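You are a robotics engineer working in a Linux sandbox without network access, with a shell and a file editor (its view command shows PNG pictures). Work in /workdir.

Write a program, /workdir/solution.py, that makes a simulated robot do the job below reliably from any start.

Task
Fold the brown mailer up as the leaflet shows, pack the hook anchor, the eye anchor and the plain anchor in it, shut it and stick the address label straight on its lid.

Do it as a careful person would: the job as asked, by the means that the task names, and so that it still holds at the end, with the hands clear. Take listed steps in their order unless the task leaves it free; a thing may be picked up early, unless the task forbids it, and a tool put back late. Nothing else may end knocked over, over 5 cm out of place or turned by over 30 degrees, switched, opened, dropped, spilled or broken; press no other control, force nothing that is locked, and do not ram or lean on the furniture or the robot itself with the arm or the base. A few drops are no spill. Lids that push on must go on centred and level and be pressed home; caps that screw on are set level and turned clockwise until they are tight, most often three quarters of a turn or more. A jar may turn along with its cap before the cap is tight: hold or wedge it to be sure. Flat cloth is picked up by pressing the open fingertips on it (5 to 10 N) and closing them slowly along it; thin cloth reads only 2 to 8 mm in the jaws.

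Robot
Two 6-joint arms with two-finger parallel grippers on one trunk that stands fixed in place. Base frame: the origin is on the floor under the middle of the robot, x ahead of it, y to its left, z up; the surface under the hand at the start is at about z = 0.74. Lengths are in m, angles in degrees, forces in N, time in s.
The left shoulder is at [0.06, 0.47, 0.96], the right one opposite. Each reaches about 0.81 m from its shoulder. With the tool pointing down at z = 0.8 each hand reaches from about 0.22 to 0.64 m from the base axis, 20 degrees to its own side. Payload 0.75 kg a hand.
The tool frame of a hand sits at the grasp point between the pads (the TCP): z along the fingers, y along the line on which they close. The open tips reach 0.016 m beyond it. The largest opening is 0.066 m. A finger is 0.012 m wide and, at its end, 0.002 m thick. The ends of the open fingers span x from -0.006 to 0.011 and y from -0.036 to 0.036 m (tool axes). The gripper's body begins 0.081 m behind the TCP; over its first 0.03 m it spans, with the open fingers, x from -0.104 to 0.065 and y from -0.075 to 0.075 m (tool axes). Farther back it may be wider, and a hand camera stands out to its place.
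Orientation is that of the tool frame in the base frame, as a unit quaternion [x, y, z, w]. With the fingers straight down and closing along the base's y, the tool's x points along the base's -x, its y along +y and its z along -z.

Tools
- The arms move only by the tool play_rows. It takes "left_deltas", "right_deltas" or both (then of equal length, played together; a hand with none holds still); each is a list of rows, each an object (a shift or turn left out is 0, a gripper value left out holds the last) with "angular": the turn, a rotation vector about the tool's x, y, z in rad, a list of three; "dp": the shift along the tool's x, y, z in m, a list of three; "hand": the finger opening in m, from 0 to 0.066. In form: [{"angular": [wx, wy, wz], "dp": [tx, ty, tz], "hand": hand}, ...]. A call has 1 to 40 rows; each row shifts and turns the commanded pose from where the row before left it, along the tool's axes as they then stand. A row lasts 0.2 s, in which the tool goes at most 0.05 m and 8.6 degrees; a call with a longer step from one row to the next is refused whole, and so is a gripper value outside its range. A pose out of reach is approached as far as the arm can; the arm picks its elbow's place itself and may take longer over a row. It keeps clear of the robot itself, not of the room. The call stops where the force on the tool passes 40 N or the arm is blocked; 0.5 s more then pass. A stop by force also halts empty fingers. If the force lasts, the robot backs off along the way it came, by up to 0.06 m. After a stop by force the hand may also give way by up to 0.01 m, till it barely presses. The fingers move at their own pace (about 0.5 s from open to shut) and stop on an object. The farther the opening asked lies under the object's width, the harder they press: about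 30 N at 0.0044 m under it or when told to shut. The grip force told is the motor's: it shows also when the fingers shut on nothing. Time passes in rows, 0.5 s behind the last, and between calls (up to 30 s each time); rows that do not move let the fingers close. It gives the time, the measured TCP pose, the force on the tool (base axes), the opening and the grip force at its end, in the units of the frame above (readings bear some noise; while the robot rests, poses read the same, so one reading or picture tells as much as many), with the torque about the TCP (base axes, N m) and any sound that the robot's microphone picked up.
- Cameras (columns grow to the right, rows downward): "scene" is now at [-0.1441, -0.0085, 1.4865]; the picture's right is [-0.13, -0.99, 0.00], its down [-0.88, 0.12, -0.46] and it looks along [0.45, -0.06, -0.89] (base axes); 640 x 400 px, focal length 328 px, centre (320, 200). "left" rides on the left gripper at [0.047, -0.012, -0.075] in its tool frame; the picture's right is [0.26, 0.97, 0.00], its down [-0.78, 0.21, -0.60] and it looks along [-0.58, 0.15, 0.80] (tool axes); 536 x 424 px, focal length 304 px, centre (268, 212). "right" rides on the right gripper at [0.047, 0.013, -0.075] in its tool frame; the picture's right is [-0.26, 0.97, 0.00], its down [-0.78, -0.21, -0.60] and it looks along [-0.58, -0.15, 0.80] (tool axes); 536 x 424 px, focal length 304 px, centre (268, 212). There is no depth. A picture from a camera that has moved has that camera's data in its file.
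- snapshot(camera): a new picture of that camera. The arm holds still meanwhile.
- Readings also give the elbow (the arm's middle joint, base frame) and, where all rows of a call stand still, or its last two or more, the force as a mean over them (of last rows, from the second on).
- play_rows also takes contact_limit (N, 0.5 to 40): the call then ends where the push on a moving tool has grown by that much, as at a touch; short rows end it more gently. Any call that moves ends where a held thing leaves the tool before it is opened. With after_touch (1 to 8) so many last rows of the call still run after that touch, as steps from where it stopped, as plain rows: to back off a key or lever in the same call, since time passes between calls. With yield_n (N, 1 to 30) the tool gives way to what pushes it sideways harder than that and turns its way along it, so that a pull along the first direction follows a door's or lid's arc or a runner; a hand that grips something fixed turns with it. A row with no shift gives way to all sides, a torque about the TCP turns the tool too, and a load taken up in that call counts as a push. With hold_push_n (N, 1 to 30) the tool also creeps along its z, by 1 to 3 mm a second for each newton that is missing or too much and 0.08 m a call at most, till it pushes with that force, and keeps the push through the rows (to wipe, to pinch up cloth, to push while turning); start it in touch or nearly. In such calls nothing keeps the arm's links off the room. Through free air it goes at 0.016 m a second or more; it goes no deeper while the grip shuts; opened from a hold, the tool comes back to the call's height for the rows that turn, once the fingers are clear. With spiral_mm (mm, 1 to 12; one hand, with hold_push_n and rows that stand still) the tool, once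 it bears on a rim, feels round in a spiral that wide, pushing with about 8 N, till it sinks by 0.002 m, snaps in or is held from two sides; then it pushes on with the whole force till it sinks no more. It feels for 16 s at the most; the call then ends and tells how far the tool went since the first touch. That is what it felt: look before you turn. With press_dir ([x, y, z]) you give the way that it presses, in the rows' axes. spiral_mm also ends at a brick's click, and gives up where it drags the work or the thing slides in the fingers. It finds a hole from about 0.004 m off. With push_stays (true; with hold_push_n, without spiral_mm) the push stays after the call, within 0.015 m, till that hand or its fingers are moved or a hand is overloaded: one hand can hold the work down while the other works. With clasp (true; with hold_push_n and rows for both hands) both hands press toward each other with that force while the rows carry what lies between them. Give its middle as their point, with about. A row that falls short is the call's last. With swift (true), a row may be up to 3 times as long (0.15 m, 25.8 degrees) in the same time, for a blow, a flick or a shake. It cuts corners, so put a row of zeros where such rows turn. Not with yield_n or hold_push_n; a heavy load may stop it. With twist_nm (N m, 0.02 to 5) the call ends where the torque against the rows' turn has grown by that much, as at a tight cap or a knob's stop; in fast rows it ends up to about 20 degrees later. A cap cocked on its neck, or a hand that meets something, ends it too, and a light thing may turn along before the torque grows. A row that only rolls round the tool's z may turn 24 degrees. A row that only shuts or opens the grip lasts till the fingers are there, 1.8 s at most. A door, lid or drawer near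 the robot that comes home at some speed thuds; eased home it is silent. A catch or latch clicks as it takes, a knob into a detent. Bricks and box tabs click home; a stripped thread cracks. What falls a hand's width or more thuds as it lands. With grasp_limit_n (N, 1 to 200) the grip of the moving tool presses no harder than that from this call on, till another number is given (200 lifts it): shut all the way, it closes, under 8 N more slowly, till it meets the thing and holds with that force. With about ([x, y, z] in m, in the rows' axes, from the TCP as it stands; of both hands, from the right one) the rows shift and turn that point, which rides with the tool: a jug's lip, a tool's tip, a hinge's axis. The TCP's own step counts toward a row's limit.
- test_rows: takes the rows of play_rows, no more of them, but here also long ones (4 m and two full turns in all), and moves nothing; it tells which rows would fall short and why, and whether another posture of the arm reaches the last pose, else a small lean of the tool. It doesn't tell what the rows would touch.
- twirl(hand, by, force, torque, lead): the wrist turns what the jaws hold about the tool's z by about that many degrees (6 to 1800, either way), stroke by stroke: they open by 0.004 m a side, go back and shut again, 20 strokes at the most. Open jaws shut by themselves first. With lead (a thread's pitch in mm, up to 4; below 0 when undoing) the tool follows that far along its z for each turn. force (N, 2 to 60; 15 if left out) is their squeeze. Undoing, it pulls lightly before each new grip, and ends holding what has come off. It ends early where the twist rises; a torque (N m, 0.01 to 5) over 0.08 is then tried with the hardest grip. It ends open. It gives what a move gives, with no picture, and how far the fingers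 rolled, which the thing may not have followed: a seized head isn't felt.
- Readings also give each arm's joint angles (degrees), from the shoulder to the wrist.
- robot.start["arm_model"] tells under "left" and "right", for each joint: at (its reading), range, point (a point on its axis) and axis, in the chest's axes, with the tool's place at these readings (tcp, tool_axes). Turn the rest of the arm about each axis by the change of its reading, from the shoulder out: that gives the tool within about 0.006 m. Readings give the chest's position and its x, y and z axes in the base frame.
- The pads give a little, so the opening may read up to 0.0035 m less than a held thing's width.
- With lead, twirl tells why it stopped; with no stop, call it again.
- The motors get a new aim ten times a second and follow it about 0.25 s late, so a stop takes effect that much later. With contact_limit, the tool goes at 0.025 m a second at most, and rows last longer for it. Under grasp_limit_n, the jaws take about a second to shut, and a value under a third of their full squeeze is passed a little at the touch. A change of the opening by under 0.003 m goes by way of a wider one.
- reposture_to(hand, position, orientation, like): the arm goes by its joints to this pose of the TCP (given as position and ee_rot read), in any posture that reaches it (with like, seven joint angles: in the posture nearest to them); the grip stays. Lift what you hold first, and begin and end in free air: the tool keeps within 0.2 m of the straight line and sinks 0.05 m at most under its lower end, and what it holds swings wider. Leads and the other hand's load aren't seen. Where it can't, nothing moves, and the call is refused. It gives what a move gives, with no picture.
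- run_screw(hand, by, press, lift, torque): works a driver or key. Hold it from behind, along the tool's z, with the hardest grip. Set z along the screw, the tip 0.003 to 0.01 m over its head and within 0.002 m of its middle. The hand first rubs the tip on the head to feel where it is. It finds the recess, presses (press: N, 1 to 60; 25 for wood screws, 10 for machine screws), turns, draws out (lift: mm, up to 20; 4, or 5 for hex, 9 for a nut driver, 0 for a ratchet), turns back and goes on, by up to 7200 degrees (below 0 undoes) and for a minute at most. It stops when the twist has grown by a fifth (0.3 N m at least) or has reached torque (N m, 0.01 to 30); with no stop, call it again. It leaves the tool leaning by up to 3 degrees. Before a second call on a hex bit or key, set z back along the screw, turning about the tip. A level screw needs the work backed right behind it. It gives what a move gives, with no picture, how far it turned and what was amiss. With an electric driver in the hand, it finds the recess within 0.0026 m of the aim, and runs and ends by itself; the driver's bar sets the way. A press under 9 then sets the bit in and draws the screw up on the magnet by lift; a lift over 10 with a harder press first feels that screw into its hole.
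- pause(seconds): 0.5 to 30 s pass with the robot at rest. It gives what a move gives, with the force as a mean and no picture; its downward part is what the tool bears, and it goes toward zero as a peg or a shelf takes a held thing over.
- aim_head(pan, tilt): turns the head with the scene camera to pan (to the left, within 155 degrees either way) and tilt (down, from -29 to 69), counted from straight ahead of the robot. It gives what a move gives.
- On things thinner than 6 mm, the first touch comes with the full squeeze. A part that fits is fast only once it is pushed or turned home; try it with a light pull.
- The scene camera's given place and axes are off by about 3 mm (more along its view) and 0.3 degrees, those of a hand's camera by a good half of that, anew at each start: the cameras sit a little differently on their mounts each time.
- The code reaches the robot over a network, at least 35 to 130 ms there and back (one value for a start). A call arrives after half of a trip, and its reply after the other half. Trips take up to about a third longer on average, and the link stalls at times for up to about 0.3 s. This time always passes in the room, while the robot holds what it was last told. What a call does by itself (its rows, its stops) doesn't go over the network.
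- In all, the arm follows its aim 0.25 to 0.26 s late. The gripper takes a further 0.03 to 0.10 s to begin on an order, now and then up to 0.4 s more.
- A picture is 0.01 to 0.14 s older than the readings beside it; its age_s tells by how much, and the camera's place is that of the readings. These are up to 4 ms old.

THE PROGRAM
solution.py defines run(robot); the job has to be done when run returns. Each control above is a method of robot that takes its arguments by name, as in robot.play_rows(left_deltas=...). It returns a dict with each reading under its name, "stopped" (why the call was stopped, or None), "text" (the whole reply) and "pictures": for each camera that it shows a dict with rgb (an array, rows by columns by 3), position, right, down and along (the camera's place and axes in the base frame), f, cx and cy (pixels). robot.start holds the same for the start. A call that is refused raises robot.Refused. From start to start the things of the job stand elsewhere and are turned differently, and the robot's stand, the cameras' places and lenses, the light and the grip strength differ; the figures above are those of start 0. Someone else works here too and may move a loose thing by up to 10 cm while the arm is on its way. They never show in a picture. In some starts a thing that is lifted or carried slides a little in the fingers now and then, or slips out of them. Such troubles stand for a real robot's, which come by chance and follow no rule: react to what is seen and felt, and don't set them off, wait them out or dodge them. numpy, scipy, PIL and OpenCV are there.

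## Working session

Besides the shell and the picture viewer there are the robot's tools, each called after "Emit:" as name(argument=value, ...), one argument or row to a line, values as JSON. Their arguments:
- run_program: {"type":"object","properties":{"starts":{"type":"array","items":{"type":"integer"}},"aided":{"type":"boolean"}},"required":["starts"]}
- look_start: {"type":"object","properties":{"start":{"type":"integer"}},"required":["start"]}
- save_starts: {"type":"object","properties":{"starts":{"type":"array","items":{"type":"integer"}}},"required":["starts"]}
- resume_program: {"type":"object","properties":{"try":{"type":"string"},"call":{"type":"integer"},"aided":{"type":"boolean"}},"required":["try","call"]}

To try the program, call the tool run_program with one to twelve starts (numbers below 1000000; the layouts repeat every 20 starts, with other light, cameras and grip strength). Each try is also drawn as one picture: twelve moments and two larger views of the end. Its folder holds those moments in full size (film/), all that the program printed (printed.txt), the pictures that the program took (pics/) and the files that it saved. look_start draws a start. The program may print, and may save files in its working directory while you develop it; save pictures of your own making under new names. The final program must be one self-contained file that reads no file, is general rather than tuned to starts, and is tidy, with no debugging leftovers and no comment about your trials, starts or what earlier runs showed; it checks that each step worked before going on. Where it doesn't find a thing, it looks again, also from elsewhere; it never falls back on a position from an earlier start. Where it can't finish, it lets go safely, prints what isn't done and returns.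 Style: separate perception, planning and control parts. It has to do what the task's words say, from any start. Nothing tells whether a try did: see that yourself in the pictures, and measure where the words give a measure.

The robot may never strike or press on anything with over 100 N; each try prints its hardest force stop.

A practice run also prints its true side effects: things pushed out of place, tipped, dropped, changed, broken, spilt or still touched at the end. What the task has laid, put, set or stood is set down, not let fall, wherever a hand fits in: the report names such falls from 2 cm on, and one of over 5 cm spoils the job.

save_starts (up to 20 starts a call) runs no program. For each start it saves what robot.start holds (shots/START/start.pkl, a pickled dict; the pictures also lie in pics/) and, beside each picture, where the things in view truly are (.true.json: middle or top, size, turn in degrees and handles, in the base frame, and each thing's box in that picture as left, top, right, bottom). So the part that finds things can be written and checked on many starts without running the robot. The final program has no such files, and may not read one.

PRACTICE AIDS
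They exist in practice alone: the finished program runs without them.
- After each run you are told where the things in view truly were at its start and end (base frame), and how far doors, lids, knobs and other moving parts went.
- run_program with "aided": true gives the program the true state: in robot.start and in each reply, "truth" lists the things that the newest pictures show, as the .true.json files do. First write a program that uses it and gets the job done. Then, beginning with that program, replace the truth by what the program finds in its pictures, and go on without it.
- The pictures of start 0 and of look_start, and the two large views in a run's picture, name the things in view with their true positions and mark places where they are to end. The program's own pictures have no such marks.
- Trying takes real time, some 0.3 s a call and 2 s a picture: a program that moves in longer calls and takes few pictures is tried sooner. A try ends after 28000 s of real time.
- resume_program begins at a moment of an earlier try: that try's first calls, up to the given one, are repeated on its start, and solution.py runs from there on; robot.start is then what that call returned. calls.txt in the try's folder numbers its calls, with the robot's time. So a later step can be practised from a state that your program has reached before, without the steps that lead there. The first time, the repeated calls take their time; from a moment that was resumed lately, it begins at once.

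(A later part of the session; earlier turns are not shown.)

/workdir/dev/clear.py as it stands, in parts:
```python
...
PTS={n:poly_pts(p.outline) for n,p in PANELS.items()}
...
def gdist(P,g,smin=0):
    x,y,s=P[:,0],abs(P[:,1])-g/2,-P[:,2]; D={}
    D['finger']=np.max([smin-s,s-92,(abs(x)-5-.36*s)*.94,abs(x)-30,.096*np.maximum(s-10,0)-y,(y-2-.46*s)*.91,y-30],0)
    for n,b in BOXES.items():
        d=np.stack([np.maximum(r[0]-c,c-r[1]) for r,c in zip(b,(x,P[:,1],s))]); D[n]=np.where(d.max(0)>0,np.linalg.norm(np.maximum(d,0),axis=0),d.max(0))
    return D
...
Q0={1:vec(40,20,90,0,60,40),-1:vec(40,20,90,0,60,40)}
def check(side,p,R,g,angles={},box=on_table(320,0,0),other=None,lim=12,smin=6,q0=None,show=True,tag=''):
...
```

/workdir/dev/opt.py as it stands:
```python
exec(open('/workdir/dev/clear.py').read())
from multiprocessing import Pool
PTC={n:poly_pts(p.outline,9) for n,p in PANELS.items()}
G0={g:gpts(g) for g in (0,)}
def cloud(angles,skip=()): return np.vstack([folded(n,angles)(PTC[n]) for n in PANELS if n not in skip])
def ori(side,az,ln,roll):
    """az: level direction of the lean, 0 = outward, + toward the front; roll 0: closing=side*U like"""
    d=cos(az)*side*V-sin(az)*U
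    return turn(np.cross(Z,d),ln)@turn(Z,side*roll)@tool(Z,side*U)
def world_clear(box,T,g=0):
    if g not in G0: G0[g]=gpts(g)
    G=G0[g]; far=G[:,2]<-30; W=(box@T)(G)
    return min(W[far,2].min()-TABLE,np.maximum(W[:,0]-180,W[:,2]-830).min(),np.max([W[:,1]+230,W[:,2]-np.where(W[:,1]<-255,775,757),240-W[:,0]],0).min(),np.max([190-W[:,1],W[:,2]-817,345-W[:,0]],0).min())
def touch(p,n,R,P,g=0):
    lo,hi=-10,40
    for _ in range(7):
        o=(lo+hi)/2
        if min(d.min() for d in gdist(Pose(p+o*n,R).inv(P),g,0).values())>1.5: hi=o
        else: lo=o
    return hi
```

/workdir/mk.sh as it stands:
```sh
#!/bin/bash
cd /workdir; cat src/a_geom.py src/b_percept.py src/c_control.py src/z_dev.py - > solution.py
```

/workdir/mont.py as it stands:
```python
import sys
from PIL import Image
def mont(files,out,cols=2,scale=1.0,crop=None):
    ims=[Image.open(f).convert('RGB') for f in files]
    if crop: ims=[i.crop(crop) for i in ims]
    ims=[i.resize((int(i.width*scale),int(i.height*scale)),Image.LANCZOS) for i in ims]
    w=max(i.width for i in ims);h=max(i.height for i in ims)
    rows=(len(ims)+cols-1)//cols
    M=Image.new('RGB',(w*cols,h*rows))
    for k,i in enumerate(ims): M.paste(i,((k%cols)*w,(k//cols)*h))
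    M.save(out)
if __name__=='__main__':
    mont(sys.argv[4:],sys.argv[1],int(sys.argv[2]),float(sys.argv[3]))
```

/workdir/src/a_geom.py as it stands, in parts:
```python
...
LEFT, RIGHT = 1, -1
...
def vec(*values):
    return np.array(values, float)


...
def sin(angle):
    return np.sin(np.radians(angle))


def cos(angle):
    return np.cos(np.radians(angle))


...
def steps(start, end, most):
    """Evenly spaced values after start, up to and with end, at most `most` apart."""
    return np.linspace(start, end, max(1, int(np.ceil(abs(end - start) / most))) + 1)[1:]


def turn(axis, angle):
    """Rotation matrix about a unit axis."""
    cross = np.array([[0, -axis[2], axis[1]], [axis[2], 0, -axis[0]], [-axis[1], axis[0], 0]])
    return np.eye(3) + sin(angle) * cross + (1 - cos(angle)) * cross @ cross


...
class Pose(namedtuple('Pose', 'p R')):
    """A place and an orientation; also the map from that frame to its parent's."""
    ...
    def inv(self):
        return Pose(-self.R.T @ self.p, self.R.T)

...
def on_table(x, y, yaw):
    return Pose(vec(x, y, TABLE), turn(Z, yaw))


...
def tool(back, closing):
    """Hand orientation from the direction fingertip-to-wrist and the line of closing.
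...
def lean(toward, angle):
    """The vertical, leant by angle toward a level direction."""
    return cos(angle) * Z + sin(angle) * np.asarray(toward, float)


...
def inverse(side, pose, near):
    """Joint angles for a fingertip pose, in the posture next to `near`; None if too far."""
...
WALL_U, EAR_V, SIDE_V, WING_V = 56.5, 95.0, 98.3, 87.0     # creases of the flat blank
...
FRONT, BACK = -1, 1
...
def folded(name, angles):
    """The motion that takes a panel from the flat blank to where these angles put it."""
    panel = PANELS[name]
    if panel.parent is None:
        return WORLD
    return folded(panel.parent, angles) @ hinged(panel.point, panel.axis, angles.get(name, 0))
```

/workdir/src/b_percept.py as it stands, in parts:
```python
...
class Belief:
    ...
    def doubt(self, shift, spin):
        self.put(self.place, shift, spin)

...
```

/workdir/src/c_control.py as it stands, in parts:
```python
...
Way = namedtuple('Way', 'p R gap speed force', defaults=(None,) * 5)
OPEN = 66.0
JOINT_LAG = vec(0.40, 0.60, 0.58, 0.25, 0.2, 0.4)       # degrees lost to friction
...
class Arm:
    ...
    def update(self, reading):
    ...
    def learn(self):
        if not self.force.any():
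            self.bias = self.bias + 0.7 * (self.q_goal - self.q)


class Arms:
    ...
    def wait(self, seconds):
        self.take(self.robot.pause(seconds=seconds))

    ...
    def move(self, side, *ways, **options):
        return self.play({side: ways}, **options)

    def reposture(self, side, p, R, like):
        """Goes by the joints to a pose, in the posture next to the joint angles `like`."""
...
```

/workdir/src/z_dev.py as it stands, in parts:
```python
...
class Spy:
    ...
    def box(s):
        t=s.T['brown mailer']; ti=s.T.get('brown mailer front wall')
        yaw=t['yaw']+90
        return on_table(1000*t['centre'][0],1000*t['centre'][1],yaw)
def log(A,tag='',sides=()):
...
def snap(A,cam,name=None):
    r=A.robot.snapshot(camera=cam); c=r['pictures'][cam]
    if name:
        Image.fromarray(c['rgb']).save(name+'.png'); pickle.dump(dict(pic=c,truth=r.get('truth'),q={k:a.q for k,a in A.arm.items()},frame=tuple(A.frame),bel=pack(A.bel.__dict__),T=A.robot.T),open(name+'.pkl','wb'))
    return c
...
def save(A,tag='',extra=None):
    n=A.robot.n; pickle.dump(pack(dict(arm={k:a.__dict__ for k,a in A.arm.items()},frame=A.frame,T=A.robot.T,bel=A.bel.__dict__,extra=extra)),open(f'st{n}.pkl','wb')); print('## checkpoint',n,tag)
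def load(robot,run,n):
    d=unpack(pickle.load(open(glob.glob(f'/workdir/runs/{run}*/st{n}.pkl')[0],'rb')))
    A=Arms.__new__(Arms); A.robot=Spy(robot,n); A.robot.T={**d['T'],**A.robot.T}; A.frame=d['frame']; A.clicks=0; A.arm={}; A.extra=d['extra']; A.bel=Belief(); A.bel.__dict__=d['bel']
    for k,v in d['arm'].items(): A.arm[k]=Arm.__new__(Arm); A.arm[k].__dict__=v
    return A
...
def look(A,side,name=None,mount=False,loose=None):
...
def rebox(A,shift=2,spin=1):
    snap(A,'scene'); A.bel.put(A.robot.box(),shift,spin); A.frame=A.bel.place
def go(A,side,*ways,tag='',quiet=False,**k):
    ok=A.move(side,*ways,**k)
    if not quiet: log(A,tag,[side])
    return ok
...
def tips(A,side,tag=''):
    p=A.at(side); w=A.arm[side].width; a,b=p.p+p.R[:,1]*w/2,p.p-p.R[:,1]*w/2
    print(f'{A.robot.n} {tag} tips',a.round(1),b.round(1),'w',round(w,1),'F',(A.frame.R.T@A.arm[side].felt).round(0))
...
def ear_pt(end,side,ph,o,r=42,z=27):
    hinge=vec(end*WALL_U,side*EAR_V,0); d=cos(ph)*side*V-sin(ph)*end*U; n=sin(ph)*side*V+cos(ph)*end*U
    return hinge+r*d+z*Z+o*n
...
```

Emit:
resume_program(
  try="029_start18",
  call=48,
  aided=true,
)

```text
start 18: the program ran to its end; ended at 189 s after 48 calls; force stops 0; side effects: parcel left inner is still touched; picture: runs/031_start18/film.png
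truly, at the start (base frame, m): brown mailer middle [0.323, -0.007, 0.741], turned -89.0 degrees; hook anchor middle [0.396, -0.319, 0.755], turned -90.0 degrees; brown mailer inside top [0.327, -0.006, 0.743], turned -89.0 degrees; eye anchor middle [0.461, -0.319, 0.755], turned -90.0 degrees; plain anchor middle [0.527, -0.3, 0.756], turned -90.0 degrees; address label middle [0.493, 0.302, 0.815], turned -59.0 degrees; brown mailer left outer wall middle [0.321, 0.121, 0.741], turned to -0.0 degrees (shut 90.0, open 0.0); brown mailer left wall top middle [0.321, 0.153, 0.741], turned to 0.0 degrees (shut 90.0, open 0.0); brown mailer left back ear middle [0.406, 0.114, 0.741], turned to 0.0 degrees (shut 90.0, open 0.0); brown mailer left inner wall middle [0.321, 0.185, 0.741], turned to 0.0 degrees (shut 90.0, open 0.0); brown mailer left front ear middle [0.237, 0.112, 0.741], turned to -0.0 degrees (shut 90.0, open 0.0); brown mailer back wall middle [0.408, -0.006, 0.741], turned to -0.0 degrees (shut 90.0, open 0.0); brown mailer front wall middle [0.237, -0.007, 0.741], turned to 0.0 degrees (shut 90.0, open 0.0); brown mailer left lid wing middle [0.492, 0.104, 0.741], turned to 0.0 degrees (shut 90.0, open 0.0); brown mailer lid middle [0.492, -0.005, 0.741], turned to -0.0 degrees (shut 90.0, open 0.0); brown mailer right inner wall middle [0.325, -0.198, 0.741], turned to 0.0 degrees (shut 90.0, open 0.0)
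truly, at the end (base frame, m): brown mailer middle [0.378, 0.039, 0.742], turned -79.0 degrees; hook anchor middle [0.396, -0.319, 0.755], turned -90.0 degrees; brown mailer inside top [0.382, 0.04, 0.743], turned -79.0 degrees; eye anchor middle [0.461, -0.319, 0.755], turned -90.0 degrees; address label middle [0.493, 0.302, 0.815], turned -59.0 degrees; brown mailer left inner wall middle [0.34, 0.227, 0.741], turned to 0.3 degrees (shut 90.0, open 0.0); brown mailer left wall top middle [0.347, 0.196, 0.741], turned to -0.3 degrees (shut 90.0, open 0.0); brown mailer right front ear middle [0.347, -0.089, 0.769], turned to 3.3 degrees (shut 90.0, open 0.0); brown mailer left outer wall middle [0.353, 0.164, 0.742], turned to -0.0 degrees (shut 90.0, open 0.0); brown mailer left front ear middle [0.292, 0.143, 0.769], turned to -13.2 degrees (shut 90.0, open 0.0); brown mailer left back ear middle [0.42, 0.17, 0.767], turned to -6.9 degrees (shut 90.0, open 0.0); brown mailer right outer wall middle [0.404, -0.086, 0.742], turned to 0.0 degrees (shut 90.0, open 0.0); brown mailer right wall top middle [0.41, -0.118, 0.742], turned to 1.2 degrees (shut 90.0, open 0.0); brown mailer right back ear middle [0.439, -0.054, 0.774], turned to 70.3 degrees (shut 90.0, open 0.0); brown mailer front wall middle [0.321, 0.028, 0.77], turned to 86.7 degrees (shut 90.0, open 0.0); brown mailer right inner wall middle [0.416, -0.149, 0.743], turned to 1.2 degrees (shut 90.0, open 0.0)
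truly, parts that move: brown mailer left outer wall turns from 90 (shut) to 0 (open) degrees: -0 at the start, -3.6 to 0.9 on the way, -0 at the end; brown mailer left wall top turns from 90 (shut) to 0 (open) degrees: 0 at the start, -0.3 to 1.6 on the way, -0.3 at the end; brown mailer left back ear turns from 90 (shut) to 0 (open) degrees: 0 at the start, -19.2 to 0.1 on the way, -6.9 at the end; brown mailer left inner wall turns from 90 (shut) to 0 (open) degrees: 0 at the start, 0 to 2.5 on the way, 0.3 at the end; brown mailer left front ear turns from 90 (shut) to 0 (open) degrees: -0 at the start, -13.3 to -0 on the way, -13.2 at the end; brown mailer back wall turns from 90 (shut) to 0 (open) degrees: -0 at the start, -0 to 92.5 on the way, 74.8 at the end; brown mailer front wall turns from 90 (shut) to 0 (open) degrees: 0 at the start, 0 to 108.9 on the way, 86.7 at the end; brown mailer left lid wing turns from 90 (shut) to 0 (open) degrees: 0 at the start, 0 to 0.1 on the way, 0.1 at the end
 106 tipshift [ 0.8 -0.9 -0.5] box-true [ 0.4 -4.1  0.1] -0.1
64 low r(80,-145,22) e(6,2,4) F(0,-1,3) w36.2 | F=87 lfe=-13 rbe=9 box(-0,4,1 y0 t0)
65 scoop r(79,-113,25) e(4,-13,-4) F(-9,-12,5) w36.4 | F=87 lfe=-13 rbe=29 box(4,8,1 y2 t0)
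66 pinch r(74,-114,26) e(1,-2,2) F(-9,-5,6) w2.8 | F=86 B=9 lfe=-13 rbe=41 box(4,8,1 y2 t0)
67 50 r(65,-120,19) e(-1,-3,-5) F(10,7,-7) w2.0 | F=86 B=45 lfe=-13 rbe=21 box(4,8,1 y2 t0)
70 hold l(-22,207,3) e(-2,3,-2) F(-5,5,17) w0.2 | F~87 B=47 lfe=-13 rbe=20 box(3,7,3 y2 t1)
71 155 r(45,-125,21) e(5,-9,-0) F(7,0,-5) w4.0 | F~87 B~143 lfe=-13 lbe=-9 rbe=-23 box(-9,6,2 y-1 t0)
73 held r(45,-125,21) e(5,-9,-0) F(6,-0,-4) w3.5 | F~87 B~145 lfe=-13 lbe=-19 rbe=-24 Lo=-2 box(-9,6,2 y-1 t0)
74 back r(56,-125,20) e(-1,-7,-5) F(-8,-6,4) w1.9 | F~87 B~89 lfe=-13 lbe=-7 Lo=-4 Lt=2 Li=2 box(-2,7,7 y1 t0)
75 out r(51,-161,51) e(-6,-2,-3) F(6,4,-6) w29.9 | F~87 B~84 lfe=-13 lbe=-7 box(-2,7,2 y1 t0)
76 walls | F~87 B~84 lfe=-13 lbe=-7 box(0,0,2 y0 t0)
## checkpoint 76 walls
78 look r 0.60 35 tipshift [ 0.  -0.8 -1. ] box-true [-0.6 -0.4  0.3] 0.3
79 push1 r(17,-98,27) e(3,-3,-0) F(-5,-7,4) w0.0 | F~87 B=89 lfe=-13 lbe~-7 rbe=100 box(-0,0,2 y-0 t0)
80 out r(21,-176,77) e(1,-1,-3) F(5,4,-6) w0.0 | F~87 B~84 lfe=-13 lbe=-7 rbe=49 box(-0,0,2 y-0 t0)
83 look r 0.47 41 tipshift [0. 0. 0.] box-true [ 0.4 -0.4  0.3] 0.3
84 push2 r(17,-99,26) e(3,-3,-1) F(-3,-10,3) w0.0 | F~87 B=92 lfe=-13 lbe~-7 rbe=104 box(4,0,2 y1 t0)
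85 push2 r(21,-76,26) e(1,-1,-1) F(-4,-10,3) w0.0 | F=86 B=92 lfe=-13 lbe~-7 rbe=129 box(4,0,2 y1 t0)
86 push2 r(31,-59,25) e(-2,1,-2) F(-6,-9,3) w0.0 | F=86 B=74 lfe=-13 lbe~-7 rbe=140 box(4,0,2 y1 t0)
87  | F=86 B=74 lfe=-13 lbe~-7 rbe=141 box(4,0,2 y1 t0)
88 free r(21,-115,74) e(2,0,-1) F(-1,0,-6) w0.0 | F~87 B~76 lfe=-13 lbe=-7 rbe=70 box(4,0,2 y1 t0)
90 look r 0.56 62 tipshift [-3.3  3.3 -0.6] box-true [-2.5 -0.3 -0.1] -0.3
91 push r(-12,-115,25) e(2,-4,-2) F(-6,-11,3) w0.0 | F=108 B~75 lfe=-13 rfe=17 lbe=-7 rbe=70 Ro=-4 Rt=2 box(27,5,3 y6 t1)
92 push r(2,-108,25) e(13,-20,-2) F(-8,-24,11) w0.0 | F=109 B~75 lfe=-13 rfe=13 lbe=-7 rbe=70 Ro=-3 Rt=2 box(37,9,3 y9 t1)
93 push r(-21,-65,25) e(1,-1,-2) F(-6,-10,2) w0.0 | F=90 B=75 lfe=-13 rfe=3 lbe=-7 rbe=70 box(38,9,2 y9 t0)
94  | F=90 B=75 lfe=-13 rfe=3 lbe=-7 rbe=70 box(38,9,2 y9 t0)
95 free r(-17,-124,72) e(3,-1,-3) F(-1,-1,-5) w0.0 | F=87 B~75 lfe=-13 rfe=3 lbe=-7 rbe=70 box(38,9,2 y9 t0)
96 ears | F=87 B~75 lfe=-13 rfe=3 lbe=-7 rbe=70 box(0,0,2 y0 t0)
## checkpoint 96 ears
```

```bash
cd /workdir; head -12 runs/031_start18/printed.txt | cut -c1-220; ls runs/031_start18; cd runs/031_start18; python3 ../../mont.py ../../v/a.png 3 0.8 v63.png v78.png v83.png v90.png s150.png film/09*.png
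```

```text
53 hold l(0,20,4) e(-5,0,-1) F(3,-8,15) w0.2 | F=87 lfe=-13 box(-1,3,1 y-0 t0)
55 look r 0.69 124 tipshift [0.8 0.3 0.8] box-true [-0.2 -4.1  0.3] 0.0
58 ear tips [ 81.9 -85.1   5.5] [  81.8 -139.5   28.1] w 58.9 F [-3. -9. 20.]
58  | F=87 lfe=-13 rbe=30 box(0,5,1 y-0 t0)
59 free r(82,-116,66) e(2,-1,-3) F(12,14,-3) w66.2 | F=87 lfe=-13 rbe=9 box(0,5,1 y-0 t0)
63 look r 0.68 106 tipshift [ 0.8 -0.9 -0.5] box-true [ 0.4 -4.1  0.1] -0.1
64 low r(80,-145,22) e(6,2,4) F(0,-1,3) w36.2 | F=87 lfe=-13 rbe=9 box(-0,4,1 y0 t0)
65 scoop r(79,-113,25) e(4,-13,-4) F(-9,-12,5) w36.4 | F=87 lfe=-13 rbe=29 box(4,8,1 y2 t0)
66 pinch r(74,-114,26) e(1,-2,2) F(-9,-5,6) w2.8 | F=86 B=9 lfe=-13 rbe=41 box(4,8,1 y2 t0)
67 50 r(65,-120,19) e(-1,-3,-5) F(10,7,-7) w2.0 | F=86 B=45 lfe=-13 rbe=21 box(4,8,1 y2 t0)
70 hold l(-22,207,3) e(-2,3,-2) F(-5,5,17) w0.2 | F~87 B=47 lfe=-13 rbe=20 box(3,7,3 y2 t1)
71 155 r(45,-125,21) e(5,-9,-0) F(7,0,-5) w4.0 | F~87 B~143 lfe=-13 lbe=-9 rbe=-23 box(-9,6,2 y-1 t0)
calls.txt
film
film.png
pics
printed.txt
s150.pkl
s150.png
solution.py
st76.pkl
st96.pkl
v55.pkl
v55.png
v63.pkl
v63.png
v78.pkl
v78.png
v83.pkl
v83.png
v90.pkl
v90.png
```

View /workdir/v/a.png

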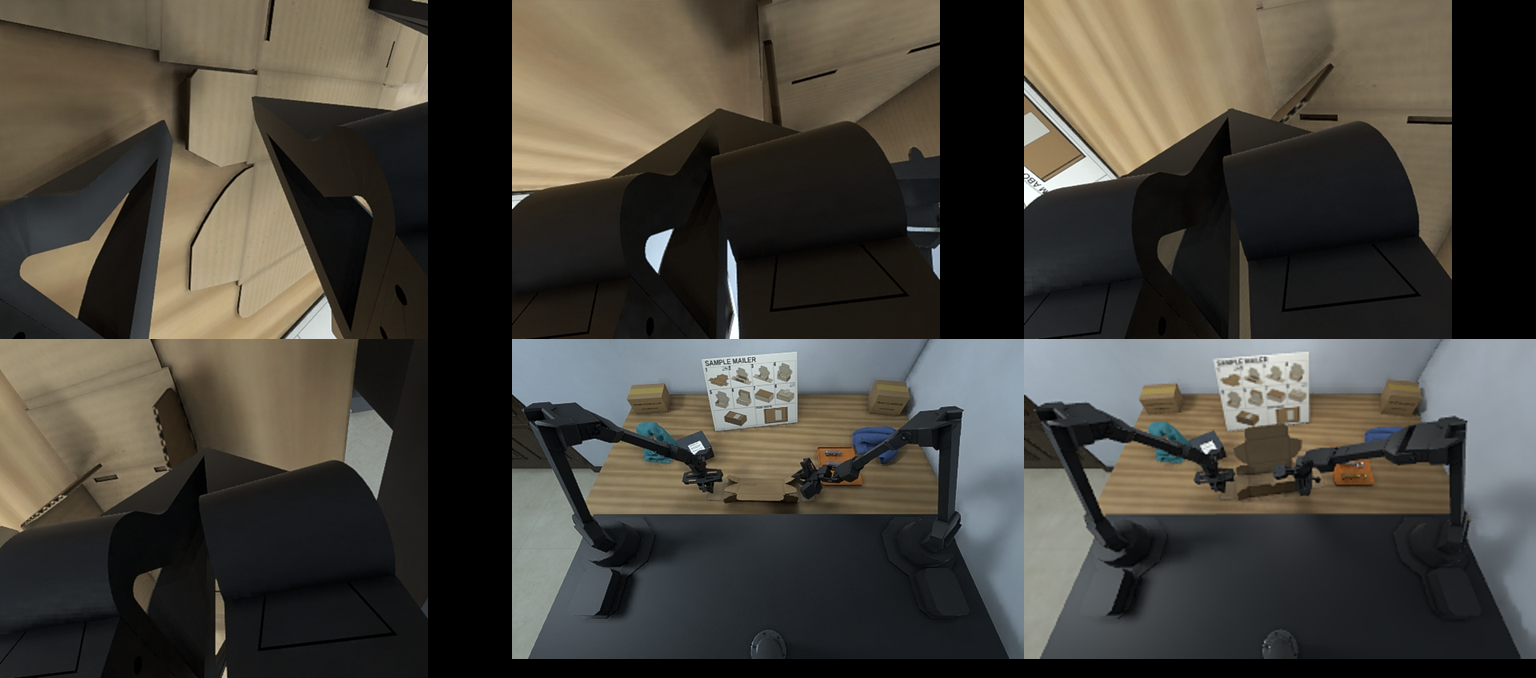

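```bash
cd /workdir; cat > dev/f3.py <<'E'
exec(open('/workdir/dev/opt.py').read())
import itertools
end=int(sys.argv[1]); side=RIGHT; box=on_table(340,25,0); ear=('ear',end,side)
ang={'front':87,'back':82}
if len(sys.argv)>2: ang['ear',-end,side]=88
C=cloud(ang,[ear]); C=C[C[:,2]>6]
PH=(-10,30,60,90,125,150)
E_={ph:folded(ear,{**ang,ear:ph})(PTS[ear]) for ph in PH}
def ev(a):
    R=ori(side,*a); m=99; os=[]; qs=[]; q=Q0[side]; ms=[]; cs=[]
    for ph,P in E_.items():
        hinge=vec(end*WALL_U,side*EAR_V,0); d=cos(ph)*side*V-sin(ph)*end*U; n=sin(ph)*side*V+cos(ph)*end*U
        p=hinge+44*d+16*Z
        o=0
        while o<36 and (D:=gdist(Pose(p+o*n,R).inv(P),0,0)['finger']).min()<1.5: o+=1
        c=P[D.argmin()]; cs.append((round((c-hinge)@d),round(c[2])))
        T=Pose(p+o*n,R); os.append(o); D=gdist(T.inv(C),0,0); f=D.pop('finger').min()
        ms.append(min(min(x.min() for x in D.values())-1.5,world_clear(box,T),f+5))
        q=inverse(side,box@T,q)
        if q is None: return -99,a
        qs.append(q)
    return round(min(ms)-max(0,max(os)-24)-max(0,38-min(c[0] for c in cs))/2,1),a,os,np.round(ms).astype(int),cs,np.round(qs[0][3:]),np.round(qs[-1][3:])
L=list(itertools.product((-20,-10,0,10,20,30),(30,35,40,45,50),range(-180,180,30)))
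with Pool(2) as p: Rs=p.map(ev,L)
for r in sorted(Rs,key=lambda r:-r[0])[:9]: print(*r)
E
python3 dev/f3.py 1; echo; python3 dev/f3.py -1 1; grep -h "rest\|held" runs/01[0-7]*/printed.txt | cut -c1-150 | head -30
```

```text
-3.5 (10, 50, -60) [25, 11, 7, 5, 3, 4] [ 2 -3  5 14 11 -1] [(54, 40), (50, 39), (47, 22), (47, 19), (40, 17), (40, 15)] [100.  36. 151.] [115.  29. 148.]
-6.4 (10, 45, -60) [27, 13, 7, 5, 3, 5] [ 6  8 13 15  9 -2] [(54, 40), (50, 45), (47, 22), (47, 19), (40, 17), (36, 22)] [-91. -32. -17.] [-78. -24. -19.]
-6.8 (10, 50, 120) [25, 11, 7, 5, 3, 4] [-2 -5  2 10  3 -6] [(54, 40), (50, 39), (47, 22), (47, 19), (40, 17), (40, 15)] [ 98.  36. -28.] [113.  30. -32.]
-8.1 (20, 50, 30) [32, 14, 7, 4, 4, 4] [ 9  8 17 18  9  0] [(54, 40), (50, 41), (49, 34), (43, 18), (43, 21), (44, 19)] [-65. -30.  46.] [-44. -25.  37.]
-9.8 (20, 50, -60) [32, 14, 8, 5, 3, 4] [ 5 -2  6 15  3  4] [(54, 40), (51, 37), (47, 22), (47, 19), (40, 17), (40, 15)] [-64. -31. -46.] [-42. -25. -55.]
-11.0 (20, 50, 120) [32, 14, 8, 5, 3, 4] [ 1 -3  3 11 -1  4] [(54, 40), (51, 37), (47, 22), (47, 19), (40, 17), (40, 15)] [115.  31. -44.] [136.  25. -54.]
-11.3 (20, 45, -60) [33, 16, 9, 5, 3, 4] [-2  9 13 19  4 -2] [(54, 40), (50, 43), (50, 30), (47, 19), (40, 17), (40, 19)] [-75. -25. -33.] [-55. -18. -42.]
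-11.4 (30, 40, -120) [36, 16, 8, 5, 4, 4] [ 6  5 13 15 13  1] [(54, 40), (50, 45), (48, 47), (42, 26), (43, 21), (40, 19)] [106.  14.  86.] [139.   7.  65.]
-11.6 (10, 45, 120) [27, 13, 7, 5, 3, 5] [ 6  6  9  7  1 -8] [(54, 40), (50, 45), (47, 22), (47, 19), (40, 17), (36, 22)] [ 88.  32. -17.] [101.  25. -19.]

0.2 (-20, 30, -90) [28, 21, 9, 4, 6, 8] [11 18 19  4  5 11] [(53, 41), (52, 43), (52, 26), (48, 16), (40, 19), (40, 47)] [ 62.  30. 175.] [ 46.  37. 194.]
-0.3 (-10, 30, -90) [24, 18, 9, 4, 7, 10] [ 3 12 26  9  8 14] [(53, 41), (52, 43), (52, 26), (48, 16), (32, 53), (37, 51)] [ 70.  24. 166.] [ 49.  30. 190.]
-1.2 (-10, 50, -30) [21, 8, 5, 6, 5, 6] [ 6 10 16  8 -1  4] [(53, 41), (52, 43), (44, 24), (44, 20), (44, 19), (45, 19)] [-73. -43.   2.] [-86. -39.  22.]
-2.9 (-10, 35, -60) [31, 11, 5, 5, 6, 6] [ 6 28 22 13  4  8] [(50, 43), (52, 23), (52, 18), (40, 20), (44, 19), (41, 19)] [-94. -26.  -0.] [-118.  -30.   26.]
-2.9 (-10, 50, -60) [28, 10, 5, 5, 5, 6] [2 2 8 8 2 7] [(53, 33), (53, 19), (52, 16), (40, 20), (44, 19), (37, 18)] [109.  43. 150.] [ 94.  39. 172.]
-3.6 (-10, 30, -180) [24, 18, 10, 6, 7, 10] [ 5 12 15 -2  1 10] [(53, 41), (52, 43), (52, 32), (44, 20), (35, 43), (37, 51)] [71. 24. 75.] [49. 30. 99.]
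-3.6 (-10, 30, 0) [24, 18, 10, 6, 7, 10] [ 5 37 10 -2  1 10] [(53, 41), (52, 43), (52, 32), (44, 20), (35, 43), (37, 51)] [-112.  -24.   78.] [-132.  -31.  101.]
-3.8 (-20, 35, -90) [29, 18, 9, 4, 6, 6] [ 6 23 22  1  5 10] [(53, 41), (52, 37), (52, 24), (48, 16), (40, 19), (40, 35)] [ 73.  32. 162.] [ 56.  38. 183.]
-3.8 (0, 35, -180) [21, 14, 7, 6, 6, 12] [ 0  2 20  7 10 13] [(53, 41), (52, 43), (52, 34), (40, 20), (44, 19), (30, 54)] [101.  22.  44.] [70. 23. 77.]
rest 60 14.9
rest 90 38.2
rest 110 47.3
rest 130 59.0
rest 130 15 74.4
rest 150 0 78.8
rest 170 0 86.1
rest 185 0 92.8
rest 185 15 103.7
```

```bash
cd /workdir; python3 - <<'E'
s=open('src/c_control.py').read()
s=s.replace("""        if not self.force.any():
            self.bias = self.bias + 0.7 * (self.q_goal - self.q)
""","""        \"\"\"Leads the joints by what they still lack, and takes up their friction that way.\"\"\"
        if not self.force.any():
            lack = self.q_goal - self.q
            self.bias = self.bias + 0.7 * lack
            self.slack = np.where(np.abs(lack) > 0.2 * JOINT_LAG, np.sign(lack), self.slack)
""")
open('src/c_control.py','w').write(s)
E
cat >> src/z_dev.py <<'E'
FLIP=vec(35,35,110,-90,-35,0)
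def ear_ways(end,side,phs,z=16):
    W=[]
    for ph in phs:
        K=(-15,30,60,90,125,150)
        if end==BACK: az=np.interp(ph,K,(0,0,10,10,20,25)); ln=np.interp(ph,K,(45,45,45,45,50,50)); o=np.interp(ph,K,(22,11,7,5,3,4))
        else: az=np.interp(ph,K,(5,0,-5,-10,-10,-10)); ln=np.interp(ph,K,(40,40,40,38,35,35)); o=np.interp(ph,K,(24,13,6,5,6,6))
        W.append(Way(ear_pt(end,side,ph,o,44,z),ori(side,az,ln,-60),speed=9))
    return W
def fold_ear(A,end,side,top=150,hold=12):
    w=ear_ways(end,side,[-18])[0]
    A.move(side,Way(w.p+30*side*V+65*Z,w.R,OPEN),Way(w.p+30*side*V+25*Z),learn=True); log(A,'hover',[side])
    A.bel.doubt(1.5,.5); look(A,side)
    go(A,side,Way(w.p+12*side*V+8*Z,w.R,0),Way(w.p),learn=True,tag='start')
    for phs in ((0,15,30),(45,60),(75,90),(108,125),(138,top)): go(A,side,*ear_ways(end,side,phs),tag=str(phs[-1]))
    A.wait(hold); log(A)
    W=ear_ways(end,side,(125,100,75,60))
    go(A,side,*[w._replace(speed=15) for w in W],Way(W[-1].p+35*side*V+40*Z),tag='free')
E
./mk.sh <<'E'
def run(robot):
    A=load(robot,'031',76)
    side=RIGHT
    A.move(side,Way(vec(60,-190,90),ori(side,0,45,0)))
    fold_ear(A,BACK,side); save(A)
    fold_ear(A,FRONT,side)
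    rebox(A,1,.5); log(A,'ears'); save(A,'ears')
E
```

```text
(no output)
```

Emit:
resume_program(
  try="031_start18",
  call=76,
  aided=true,
)

```text
start 18: the program ran to its end; ended at 194 s after 22 calls; force stops 0; side effects: parcel left inner is still touched; picture: runs/032_start18/film.png
truly, at the start (base frame, m): brown mailer middle [0.323, -0.007, 0.741], turned -89.0 degrees; hook anchor middle [0.396, -0.319, 0.755], turned -90.0 degrees; brown mailer inside top [0.327, -0.006, 0.743], turned -89.0 degrees; eye anchor middle [0.461, -0.319, 0.755], turned -90.0 degrees; plain anchor middle [0.527, -0.3, 0.756], turned -90.0 degrees; address label middle [0.493, 0.302, 0.815], turned -59.0 degrees; brown mailer left outer wall middle [0.321, 0.121, 0.741], turned to -0.0 degrees (shut 90.0, open 0.0); brown mailer left wall top middle [0.321, 0.153, 0.741], turned to 0.0 degrees (shut 90.0, open 0.0); brown mailer left back ear middle [0.406, 0.114, 0.741], turned to 0.0 degrees (shut 90.0, open 0.0); brown mailer left inner wall middle [0.321, 0.185, 0.741], turned to 0.0 degrees (shut 90.0, open 0.0); brown mailer left front ear middle [0.237, 0.112, 0.741], turned to -0.0 degrees (shut 90.0, open 0.0); brown mailer back wall middle [0.408, -0.006, 0.741], turned to -0.0 degrees (shut 90.0, open 0.0); brown mailer front wall middle [0.237, -0.007, 0.741], turned to 0.0 degrees (shut 90.0, open 0.0); brown mailer left lid wing middle [0.492, 0.104, 0.741], turned to 0.0 degrees (shut 90.0, open 0.0); brown mailer lid middle [0.492, -0.005, 0.741], turned to -0.0 degrees (shut 90.0, open 0.0); brown mailer right inner wall middle [0.325, -0.198, 0.741], turned to 0.0 degrees (shut 90.0, open 0.0)
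truly, at the end (base frame, m): brown mailer middle [0.34, 0.026, 0.742], turned -90.0 degrees; hook anchor middle [0.396, -0.319, 0.755], turned -90.0 degrees; brown mailer inside top [0.344, 0.026, 0.743], turned -90.0 degrees; plain anchor middle [0.527, -0.3, 0.756], turned -90.0 degrees; address label middle [0.493, 0.302, 0.815], turned -59.0 degrees; brown mailer left inner wall middle [0.341, 0.217, 0.741], turned to 0.1 degrees (shut 90.0, open 0.0); brown mailer left wall top middle [0.341, 0.186, 0.741], turned to -0.1 degrees (shut 90.0, open 0.0); brown mailer right wall top middle [0.339, -0.134, 0.742], turned to 0.2 degrees (shut 90.0, open 0.0); brown mailer right inner wall middle [0.339, -0.166, 0.742], turned to -0.0 degrees (shut 90.0, open 0.0); brown mailer right front ear middle [0.304, -0.068, 0.772], turned to 91.2 degrees (shut 90.0, open 0.0); brown mailer right outer wall middle [0.339, -0.102, 0.742], turned to 0.0 degrees (shut 90.0, open 0.0); brown mailer left outer wall middle [0.341, 0.153, 0.742], turned to -0.0 degrees (shut 90.0, open 0.0); brown mailer left front ear middle [0.275, 0.145, 0.768], turned to -13.2 degrees (shut 90.0, open 0.0); brown mailer right back ear middle [0.377, -0.069, 0.773], turned to 89.9 degrees (shut 90.0, open 0.0); brown mailer left back ear middle [0.406, 0.145, 0.768], turned to -7.8 degrees (shut 90.0, open 0.0); brown mailer right lid wing middle [0.418, -0.083, 0.853], turned to 0.1 degrees (shut 90.0, open 0.0)
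truly, parts that move: brown mailer left outer wall turns from 90 (shut) to 0 (open) degrees: -0 at the start, -3.7 to 0.5 on the way, -0 at the end; brown mailer left wall top turns from 90 (shut) to 0 (open) degrees: 0 at the start, -0.3 to 2 on the way, -0.1 at the end; brown mailer left back ear turns from 90 (shut) to 0 (open) degrees: 0 at the start, -7.9 to 0 on the way, -7.8 at the end; brown mailer left inner wall turns from 90 (shut) to 0 (open) degrees: 0 at the start, 0 to 2.9 on the way, 0.1 at the end; brown mailer left front ear turns from 90 (shut) to 0 (open) degrees: -0 at the start, -13.3 to -0 on the way, -13.2 at the end; brown mailer back wall turns from 90 (shut) to 0 (open) degrees: -0 at the start, -0 to 145.1 on the way, 79.1 at the end; brown mailer front wall turns from 90 (shut) to 0 (open) degrees: 0 at the start, 0 to 87.1 on the way, 82.6 at the end; brown mailer left lid wing turns from 90 (shut) to 0 (open) degrees: 0 at the start, 0 to 0.2 on the way, 0.2 at the end
78 hover r(86,-161,39) e(-5,-1,-2) F(-6,-4,4) w65.9 | F~87 B~84 lfe=-13 lbe=-8 box(-0,-3,2 y-1 t0)
79 look r 0.71 90 tipshift [ 4.7  6.1 -0.4] box-true [-1.9 -2.1  0.3] 0.1
80 start r(88,-130,15) e(-3,-0,-1) F(-6,-5,5) w0.0 | F~87 B=84 lfe=-13 lbe=-8 box(2,2,2 y-0 t0)
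81 30 r(47,-141,15) e(3,-2,-1) F(8,4,-5) w0.0 | F~87 B~84 lfe=-13 lbe=-8 rbe=26 box(2,2,2 y-0 t0)
82 60 r(24,-125,15) e(2,-2,-1) F(7,4,-7) w0.0 | F~87 B~84 lfe=-13 lbe=-8 rbe=60 box(2,2,2 y-0 t0)
83 90 r(16,-100,17) e(4,0,1) F(-4,-6,4) w0.0 | F~87 B~84 lfe=-13 lbe=-8 rbe=92 box(2,2,2 y-0 t0)
84 125 r(21,-73,17) e(2,-1,1) F(-4,-6,5) w0.0 | F=86 B=81 lfe=-13 lbe~-8 rbe=126 box(2,2,2 y-0 t0)
85 150 r(32,-59,17) e(1,-0,1) F(-4,-7,5) w0.0 | F=86 B=79 lfe=-13 lbe~-8 rbe=149 box(2,2,2 y-0 t0)
86  | F=86 B=79 lfe=-13 lbe~-8 rbe=151 box(2,2,2 y-0 t0)
87 free r(24,-159,57) e(2,-1,1) F(4,5,-6) w0.0 | F~87 B~79 lfe=-13 lbe=-8 rbe=90 box(2,2,2 y-0 t0)
## checkpoint 87 
88 hover r(-93,-159,42) e(-0,0,1) F(1,-2,4) w66.0 | F~87 B~79 lfe=-13 lbe=-8 rbe=90 box(2,2,2 y-0 t0)
89 look r 0.44 62 tipshift [0. 0. 0.] box-true [-1.9 -2.1  0.3] 0.1
90 start r(-90,-127,18) e(3,2,2) F(-2,-5,5) w0.0 | F=86 B~79 lfe=-13 lbe=-8 rbe=90 box(2,2,2 y-0 t0)
91 30 r(-47,-139,16) e(-1,1,-0) F(-6,-4,4) w0.0 | F=86 B~79 lfe=-13 rfe=22 lbe=-8 rbe=90 box(2,2,2 y-0 t0)
92 60 r(-24,-124,15) e(-3,-1,-1) F(-8,-4,4) w0.0 | F=87 B~79 lfe=-13 rfe=54 lbe=-8 rbe=90 box(2,2,2 y-0 t0)
93 90 r(-14,-102,15) e(-2,-2,-1) F(-5,-7,4) w0.0 | F=87 B~79 lfe=-13 rfe=89 lbe=-8 rbe=90 box(2,2,2 y-0 t0)
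94 125 r(-17,-77,14) e(-0,-3,-2) F(-5,-6,3) w0.0 | F=84 B=79 lfe=-13 rfe=126 lbe~-8 rbe=90 box(2,2,2 y-0 t0)
95 150 r(-29,-61,15) e(1,-1,-1) F(-3,-6,4) w0.0 | F=83 B=79 lfe=-13 rfe=152 lbe=-8 rbe=90 box(2,2,2 y-0 t0)
96  | F=83 B=79 lfe=-13 rfe=153 lbe=-8 rbe=90 box(2,2,2 y-0 t0)
97 free r(-24,-160,55) e(-2,-2,-1) F(5,4,-6) w0.0 | F~83 B~79 lfe=-13 rfe=91 lbe=-8 rbe=90 box(2,2,2 y-0 t0)
98 ears | F~83 B~79 lfe=-13 rfe=91 lbe=-8 rbe=90 box(0,0,2 y0 t0)
## checkpoint 98 ears
```

```bash
cd /workdir; cat > dev/f5.py <<'E'
exec(open('/workdir/dev/opt.py').read())
for side,box in ((RIGHT,on_table(340,25,0)),(LEFT,on_table(345,-100,0))):
  for fl in (0,6):
    print(side,fl)
    def Rl(l): return turn(V,-fl)@tool(lean(side*V,l),-V)
    ang={'front':87,'back':82}
    o=side*V
    def pose(I,l,g,u=-6):
        R=Rl(l); c=R[:,1]*-side   # toward the outer finger
        return vec(u,side*I[0],I[1])+c*g/2,R,g
    q=vec(50,30,100,0,45,-130)
    for a in (0,-20,-40):
        R=Rl(a); p=vec(-6,side*155.5,3)+R[:,1]*-side*31
        _,q=check(side,p,R,62,ang,box,q0=q,tag=f'nip {a}',lim=15)
    ang.update({('ear',1,side):90,('ear',-1,side):90})
    for O in ((228,2),(208,12),(180,75),(130,108)):
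        R=Rl(25); p=vec(-6,side*O[0],O[1])-R[:,1]*-side*33
        _,q=check(side,p,R,66,ang,box,q0=q,tag=f'scoop',lim=15)
    for I,l,g in (((186,66),25,52),((102,103),25,52),((58,76),25,52),((52,62),25,53),((62,31),15,40),((76,22),7,25),((90,20),0,10)):
        _,q=check(side,*pose(I,l,g),ang,box,q0=q,tag='roll',lim=15)
E
python3 dev/f5.py
```

```text
-1 0
nip 0 [  -6. -186.    3.] q [  49   32  106    0   42 -131] outer-:finger=6 top-:finger=6 inner-:finger=6
nip -20 [  -6. -185.   14.] q [  55   40   90  -12   67 -119] wing-:cam=14 outer-:finger=4 top-:finger=6 inner-:finger=9
nip -40 [  -6. -179.   23.] q [  59   53   69  -19   93 -116] lid:cam=14 ear+-:cam=14 wing-:cam=11 outer-:finger=1 top-:finger=6 inner-:finger=11
scoop [  -6. -198.   16.] q [  37   25  123   52   25 -189] inner-:finger=9 tray=5
scoop [  -6. -178.   26.] q [  40   25  120   47   26 -182] inner-:finger=11
scoop [  -6. -150.   89.] q [  43   18  114   33   34 -162] 
scoop [  -6. -100.  122.] q [  48   19  104   26   40 -149] 
roll [  -6. -210.   55.] q [  36   18  124   43   30 -181] 
roll [  -6. -126.   92.] q [  46   20  110   31   35 -157] 
roll [ -6. -82.  65.] q [  50   28  103   30   33 -153] ear--:finger=11 ear+-:finger=13
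roll [ -6. -76.  51.] q [  50   30  102   31   32 -154] ear--:finger=4 ear+-:finger=7
roll [ -6. -81.  26.] q [  53   35   96   15   38 -138] ear--:finger=4 ear+-:finger=5 wing-:cam=14
roll [ -6. -88.  20.] q [  55   38   90    6   46 -129] lid:cam=15 ear--:finger=4 ear+-:finger=5 wing-:cam=14
roll [ -6. -95.  20.] q [  56   40   85    0   54 -124] lid:cam=15 ear--:finger=4 ear+-:finger=4 wing-:cam=15
-1 6
nip 0 [  -6. -186.    3.] q [  51   31  110   -8   36 -123] outer-:finger=5 top-:finger=5 inner-:finger=5
nip -20 [  -7. -185.   14.] q [  57   39   93  -17   63 -112] front:rail=15 outer-:finger=3 top-:finger=5 inner-:finger=7
nip -40 [  -8. -179.   23.] q [  61   52   73  -22   90 -110] front:housing=11 ear--:rail=13 outer-:finger=1 top-:finger=5 inner-:finger=9
scoop [  -7. -198.   16.] q [  40   24  127   61   18 -199] inner-:finger=8 tray=4
scoop [  -7. -178.   26.] q [  42   23  124   53   18 -187] inner-:finger=10
scoop [  -7. -150.   89.] q [  46   16  118   30   27 -161] 
scoop [  -7. -100.  122.] q [  51   17  108   21   33 -146] 
roll [  -5. -210.   55.] q [  38   16  128   47   22 -185] 
roll [  -5. -126.   92.] q [  48   18  113   27   28 -155] 
roll [ -5. -82.  65.] q [  52   26  106   25   26 -150] ear--:finger=11 ear+-:finger=14
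roll [ -5. -76.  51.] q [  53   29  105   26   25 -150] ear--:finger=4 ear+-:finger=6
roll [ -5. -81.  26.] q [  55   34   99    7   32 -131] ear--:finger=4 ear+-:finger=5
roll [ -6. -88.  20.] q [  57   36   94   -2   41 -122] ear--:finger=4 ear+-:finger=5
roll [ -6. -95.  20.] q [  58   38   89   -7   49 -118] ear--:finger=4 ear+-:finger=4
1 0
nip 0 [ -6. 186.   3.] q [  54   41   89    0   51 -126] outer+:finger=6 top+:finger=6 inner+:finger=6
nip -20 [ -6. 185.  14.] q [  59   52   67  -10   79 -117] wing+:cam=14 outer+:finger=4 top+:finger=6 inner+:finger=9
nip -40 [ -6. 179.  23.] q [  63   73   30  -19  113 -119] lid:cam=14 ear++:cam=14 wing+:cam=11 outer+:finger=2 top+:finger=6 inner+:finger=11
scoop [ -6. 198.  16.] q [  46   31  110   42   26 -170] inner+:finger=9 feeder=-9
scoop [ -6. 178.  26.] q [  48   31  107   37   28 -164] inner+:finger=11 feeder=5
scoop [ -6. 150.  89.] q [  50   26  100   27   37 -149] 
scoop [ -6. 100. 122.] q [  54   30   87   21   45 -138] 
roll [ -6. 210.  55.] q [  44   24  112   36   31 -165] feeder=9
roll [ -6. 126.  92.] q [  52   29   94   24   39 -145] 
roll [-6. 82. 65.] q [  55   38   85   23   39 -140] ear-+:finger=11 ear++:finger=13
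roll [-6. 76. 51.] q [  56   40   84   23   38 -140] ear-+:finger=4 ear++:finger=7
roll [-6. 81. 26.] q [  58   45   75   11   47 -129] ear-+:finger=4 ear++:finger=5 wing+:cam=14
roll [-6. 88. 20.] q [  59   49   68    4   57 -123] lid:cam=15 ear-+:finger=4 ear++:finger=5 wing+:cam=14
roll [-6. 95. 20.] q [  60   52   61    0   66 -120] lid:cam=15 ear-+:finger=4 ear++:finger=4 wing+:cam=15
1 6
nip 0 [ -6. 186.   3.] q [  57   39   93   -7   45 -119] outer+:finger=5 top+:finger=5 inner+:finger=5
nip -20 [ -7. 185.  14.] q [  61   50   71  -15   75 -112] front:rail=15 outer+:finger=3 top+:finger=5 inner+:finger=7
nip -40 [ -8. 179.  23.] q [  64   69   38  -22  107 -114] front:housing=11 ear-+:rail=13 outer+:finger=1 top+:finger=5 inner+:finger=9
scoop [ -7. 198.  16.] q [  48   30  114   43   18 -172] inner+:finger=8 feeder=-7
scoop [ -7. 178.  26.] q [  50   30  110   35   20 -163] inner+:finger=10 feeder=5
scoop [ -7. 150.  89.] q [  52   25  104   21   30 -145] 
scoop [ -7. 100. 122.] q [  56   28   91   15   38 -135] 
roll [ -5. 210.  55.] q [  46   23  115   35   23 -165] feeder=9
roll [ -5. 126.  92.] q [  54   27   98   19   32 -141] 
roll [-5. 82. 65.] q [  57   36   88   16   33 -136] ear-+:finger=11 ear++:finger=14
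roll [-5. 76. 51.] q [  58   38   87   16   31 -136] ear-+:finger=4 ear++:finger=6
roll [-5. 81. 26.] q [  60   44   79    4   41 -124] ear-+:finger=4 ear++:finger=5
roll [-6. 88. 20.] q [  61   47   73   -2   51 -118] ear-+:finger=4 ear++:finger=5
roll [-6. 95. 20.] q [  62   50   66   -6   61 -115] ear-+:finger=4 ear++:finger=4
```

```bash
cd /workdir; cat >> src/z_dev.py <<'E'
def nip(A,side,edge,out,angle,closing=1,clear=3,squeeze=6,press=15,tag='nip',hold=3):
    ax=np.cross(out,Z)
    def R(a): return turn(ax,a)@tool(Z,closing*out)
    def P(a,w,z=0): return heel+turn(ax,a)@out*w/2+z*Z
    heel=edge+(clear-OPEN)*out+3*Z; a0=-2.6
    A.move(side,Way(P(a0,OPEN,50),R(a0),OPEN,None,0*Z),Way(P(a0,OPEN,18)),learn=True,grasp_limit_n=squeeze)
    A.bel.doubt(1.5,.5); look(A,side)
    go(A,side,Way(P(a0,OPEN,8),R(a0)),learn=True,tag='over')
    A.move(side,Way(P(a0,OPEN,1),speed=3),Way(force=-press*Z))
    A.arm[side].gap=54
    A.move(side,Way(P(a0,63,0)),Way(),Way(),Way(),*[Way(P(a,62.5),R(a)) for a in steps(a0,angle,3)],*[Way()]*(5*hold)); tips(A,side,tag); log(A)
    A.arm[side].gap=OPEN
    go(A,side,Way(),Way(),Way(force=0*Z),Way(P(angle,62,25)+5*out,speed=8),Way(P(angle/2,62,70),R(angle/2)),tag='free',grasp_limit_n=200)
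def fold_ear(A,end,side,top=150,hold=12):
    w=ear_ways(end,side,[-18])[0]
    A.move(side,Way(w.p+30*side*V+65*Z,w.R,OPEN),Way(w.p+30*side*V+25*Z),learn=True)
    A.bel.doubt(1.5,.5); look(A,side)
    A.move(side,Way(w.p+12*side*V+8*Z,w.R,0),Way(w.p),learn=True)
    go(A,side,*ear_ways(end,side,(0,15,30,45,60,75,90,108,125,138,top)),tag='ear')
    A.wait(hold)
    W=ear_ways(end,side,(125,100,75,60))
    go(A,side,*[w._replace(speed=15) for w in W],Way(W[-1].p+35*side*V+40*Z),tag='free')
def side_R(side,l,bk=6): return turn(V,bk)@tool(lean(side*V,l),-V)
def scoop_side(A,side,u=-8):
    R=side_R(side,33,0); c=-side*R[:,1]; g=OPEN
    def O(v,z): return vec(u,side*v,z)-c*g/2
    A.move(side,Way(O(230,60),R,g),Way(O(230,25)),learn=True)
    A.bel.doubt(1.5,.5); look(A,side)
    go(A,side,Way(O(228,4),R,speed=10),learn=True,tag='low')
    def P(a,r): return O(98.3+r*cos(a)+1.5*sin(a),1.5+r*sin(a)-1.5*cos(a))
    go(A,side,Way(O(208,4),speed=4),*[Way(P(a,108),speed=6) for a in (8,15)],tag='in')
    for aa in ((25,35,45),(55,65,75),(83,90)): go(A,side,*[Way(P(a,106),speed=10) for a in aa],tag=str(aa[-1]))
    A.wait(4)
    go(A,side,*[Way(P(a,106),speed=15) for a in (75,60,45)],Way(P(42,135),speed=15),tag='free')
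def roll_side(A,side,u=-8):
    def W(I,l,g,speed=6):
        R=side_R(side,l); return Way(vec(u,side*I[0],I[1])-side*R[:,1]*g/2,R,g,speed)
    go(A,side,W((215,100),25,52,20),W((205,60),25,52,20),learn=True,tag='ready')
    go(A,side,*[W((101+120*cos(a),120*sin(a)-18),25,52,10) for a in (42,55,65,78,90)],tag='up')
    for k in ([((83,98),25,52),((68,88),25,52)],[((58,76),25,52)],[((52,62),25,53)],[((54,45),21,49)],[((62,31),15,40)],[((76,22),8,25)],[((90,20),3,10)]):
        go(A,side,*[W(*x) for x in k],tag=str(k[-1]))
    go(A,side,Way(gap=0),Way(),Way(),Way(),tag='shut')
E
./mk.sh <<'E'
def run(robot):
    A=load(robot,'031',76)
    side=RIGHT
    A.move(side,Way(vec(20,-200,110)))
    A.reposture(side,vec(-6,-186,90),tool(Z,-V),vec(50,30,100,0,45,-130))
    nip(A,side,vec(-6,-218.5,0),-V,38,closing=1)
    A.reposture(side,vec(60,-200,110),ori(side,0,45,-60),FLIP)
    fold_ear(A,BACK,side)
    fold_ear(A,FRONT,side); save(A,'ears')
    scoop_side(A,side); snap(A,'scene','scooped'); save(A,'scooped')
    roll_side(A,side); snap(A,'scene','rolled'); snap(A,'right','rolled_r'); log(A); save(A,'rolled')
E
```

```text
(no output)
```

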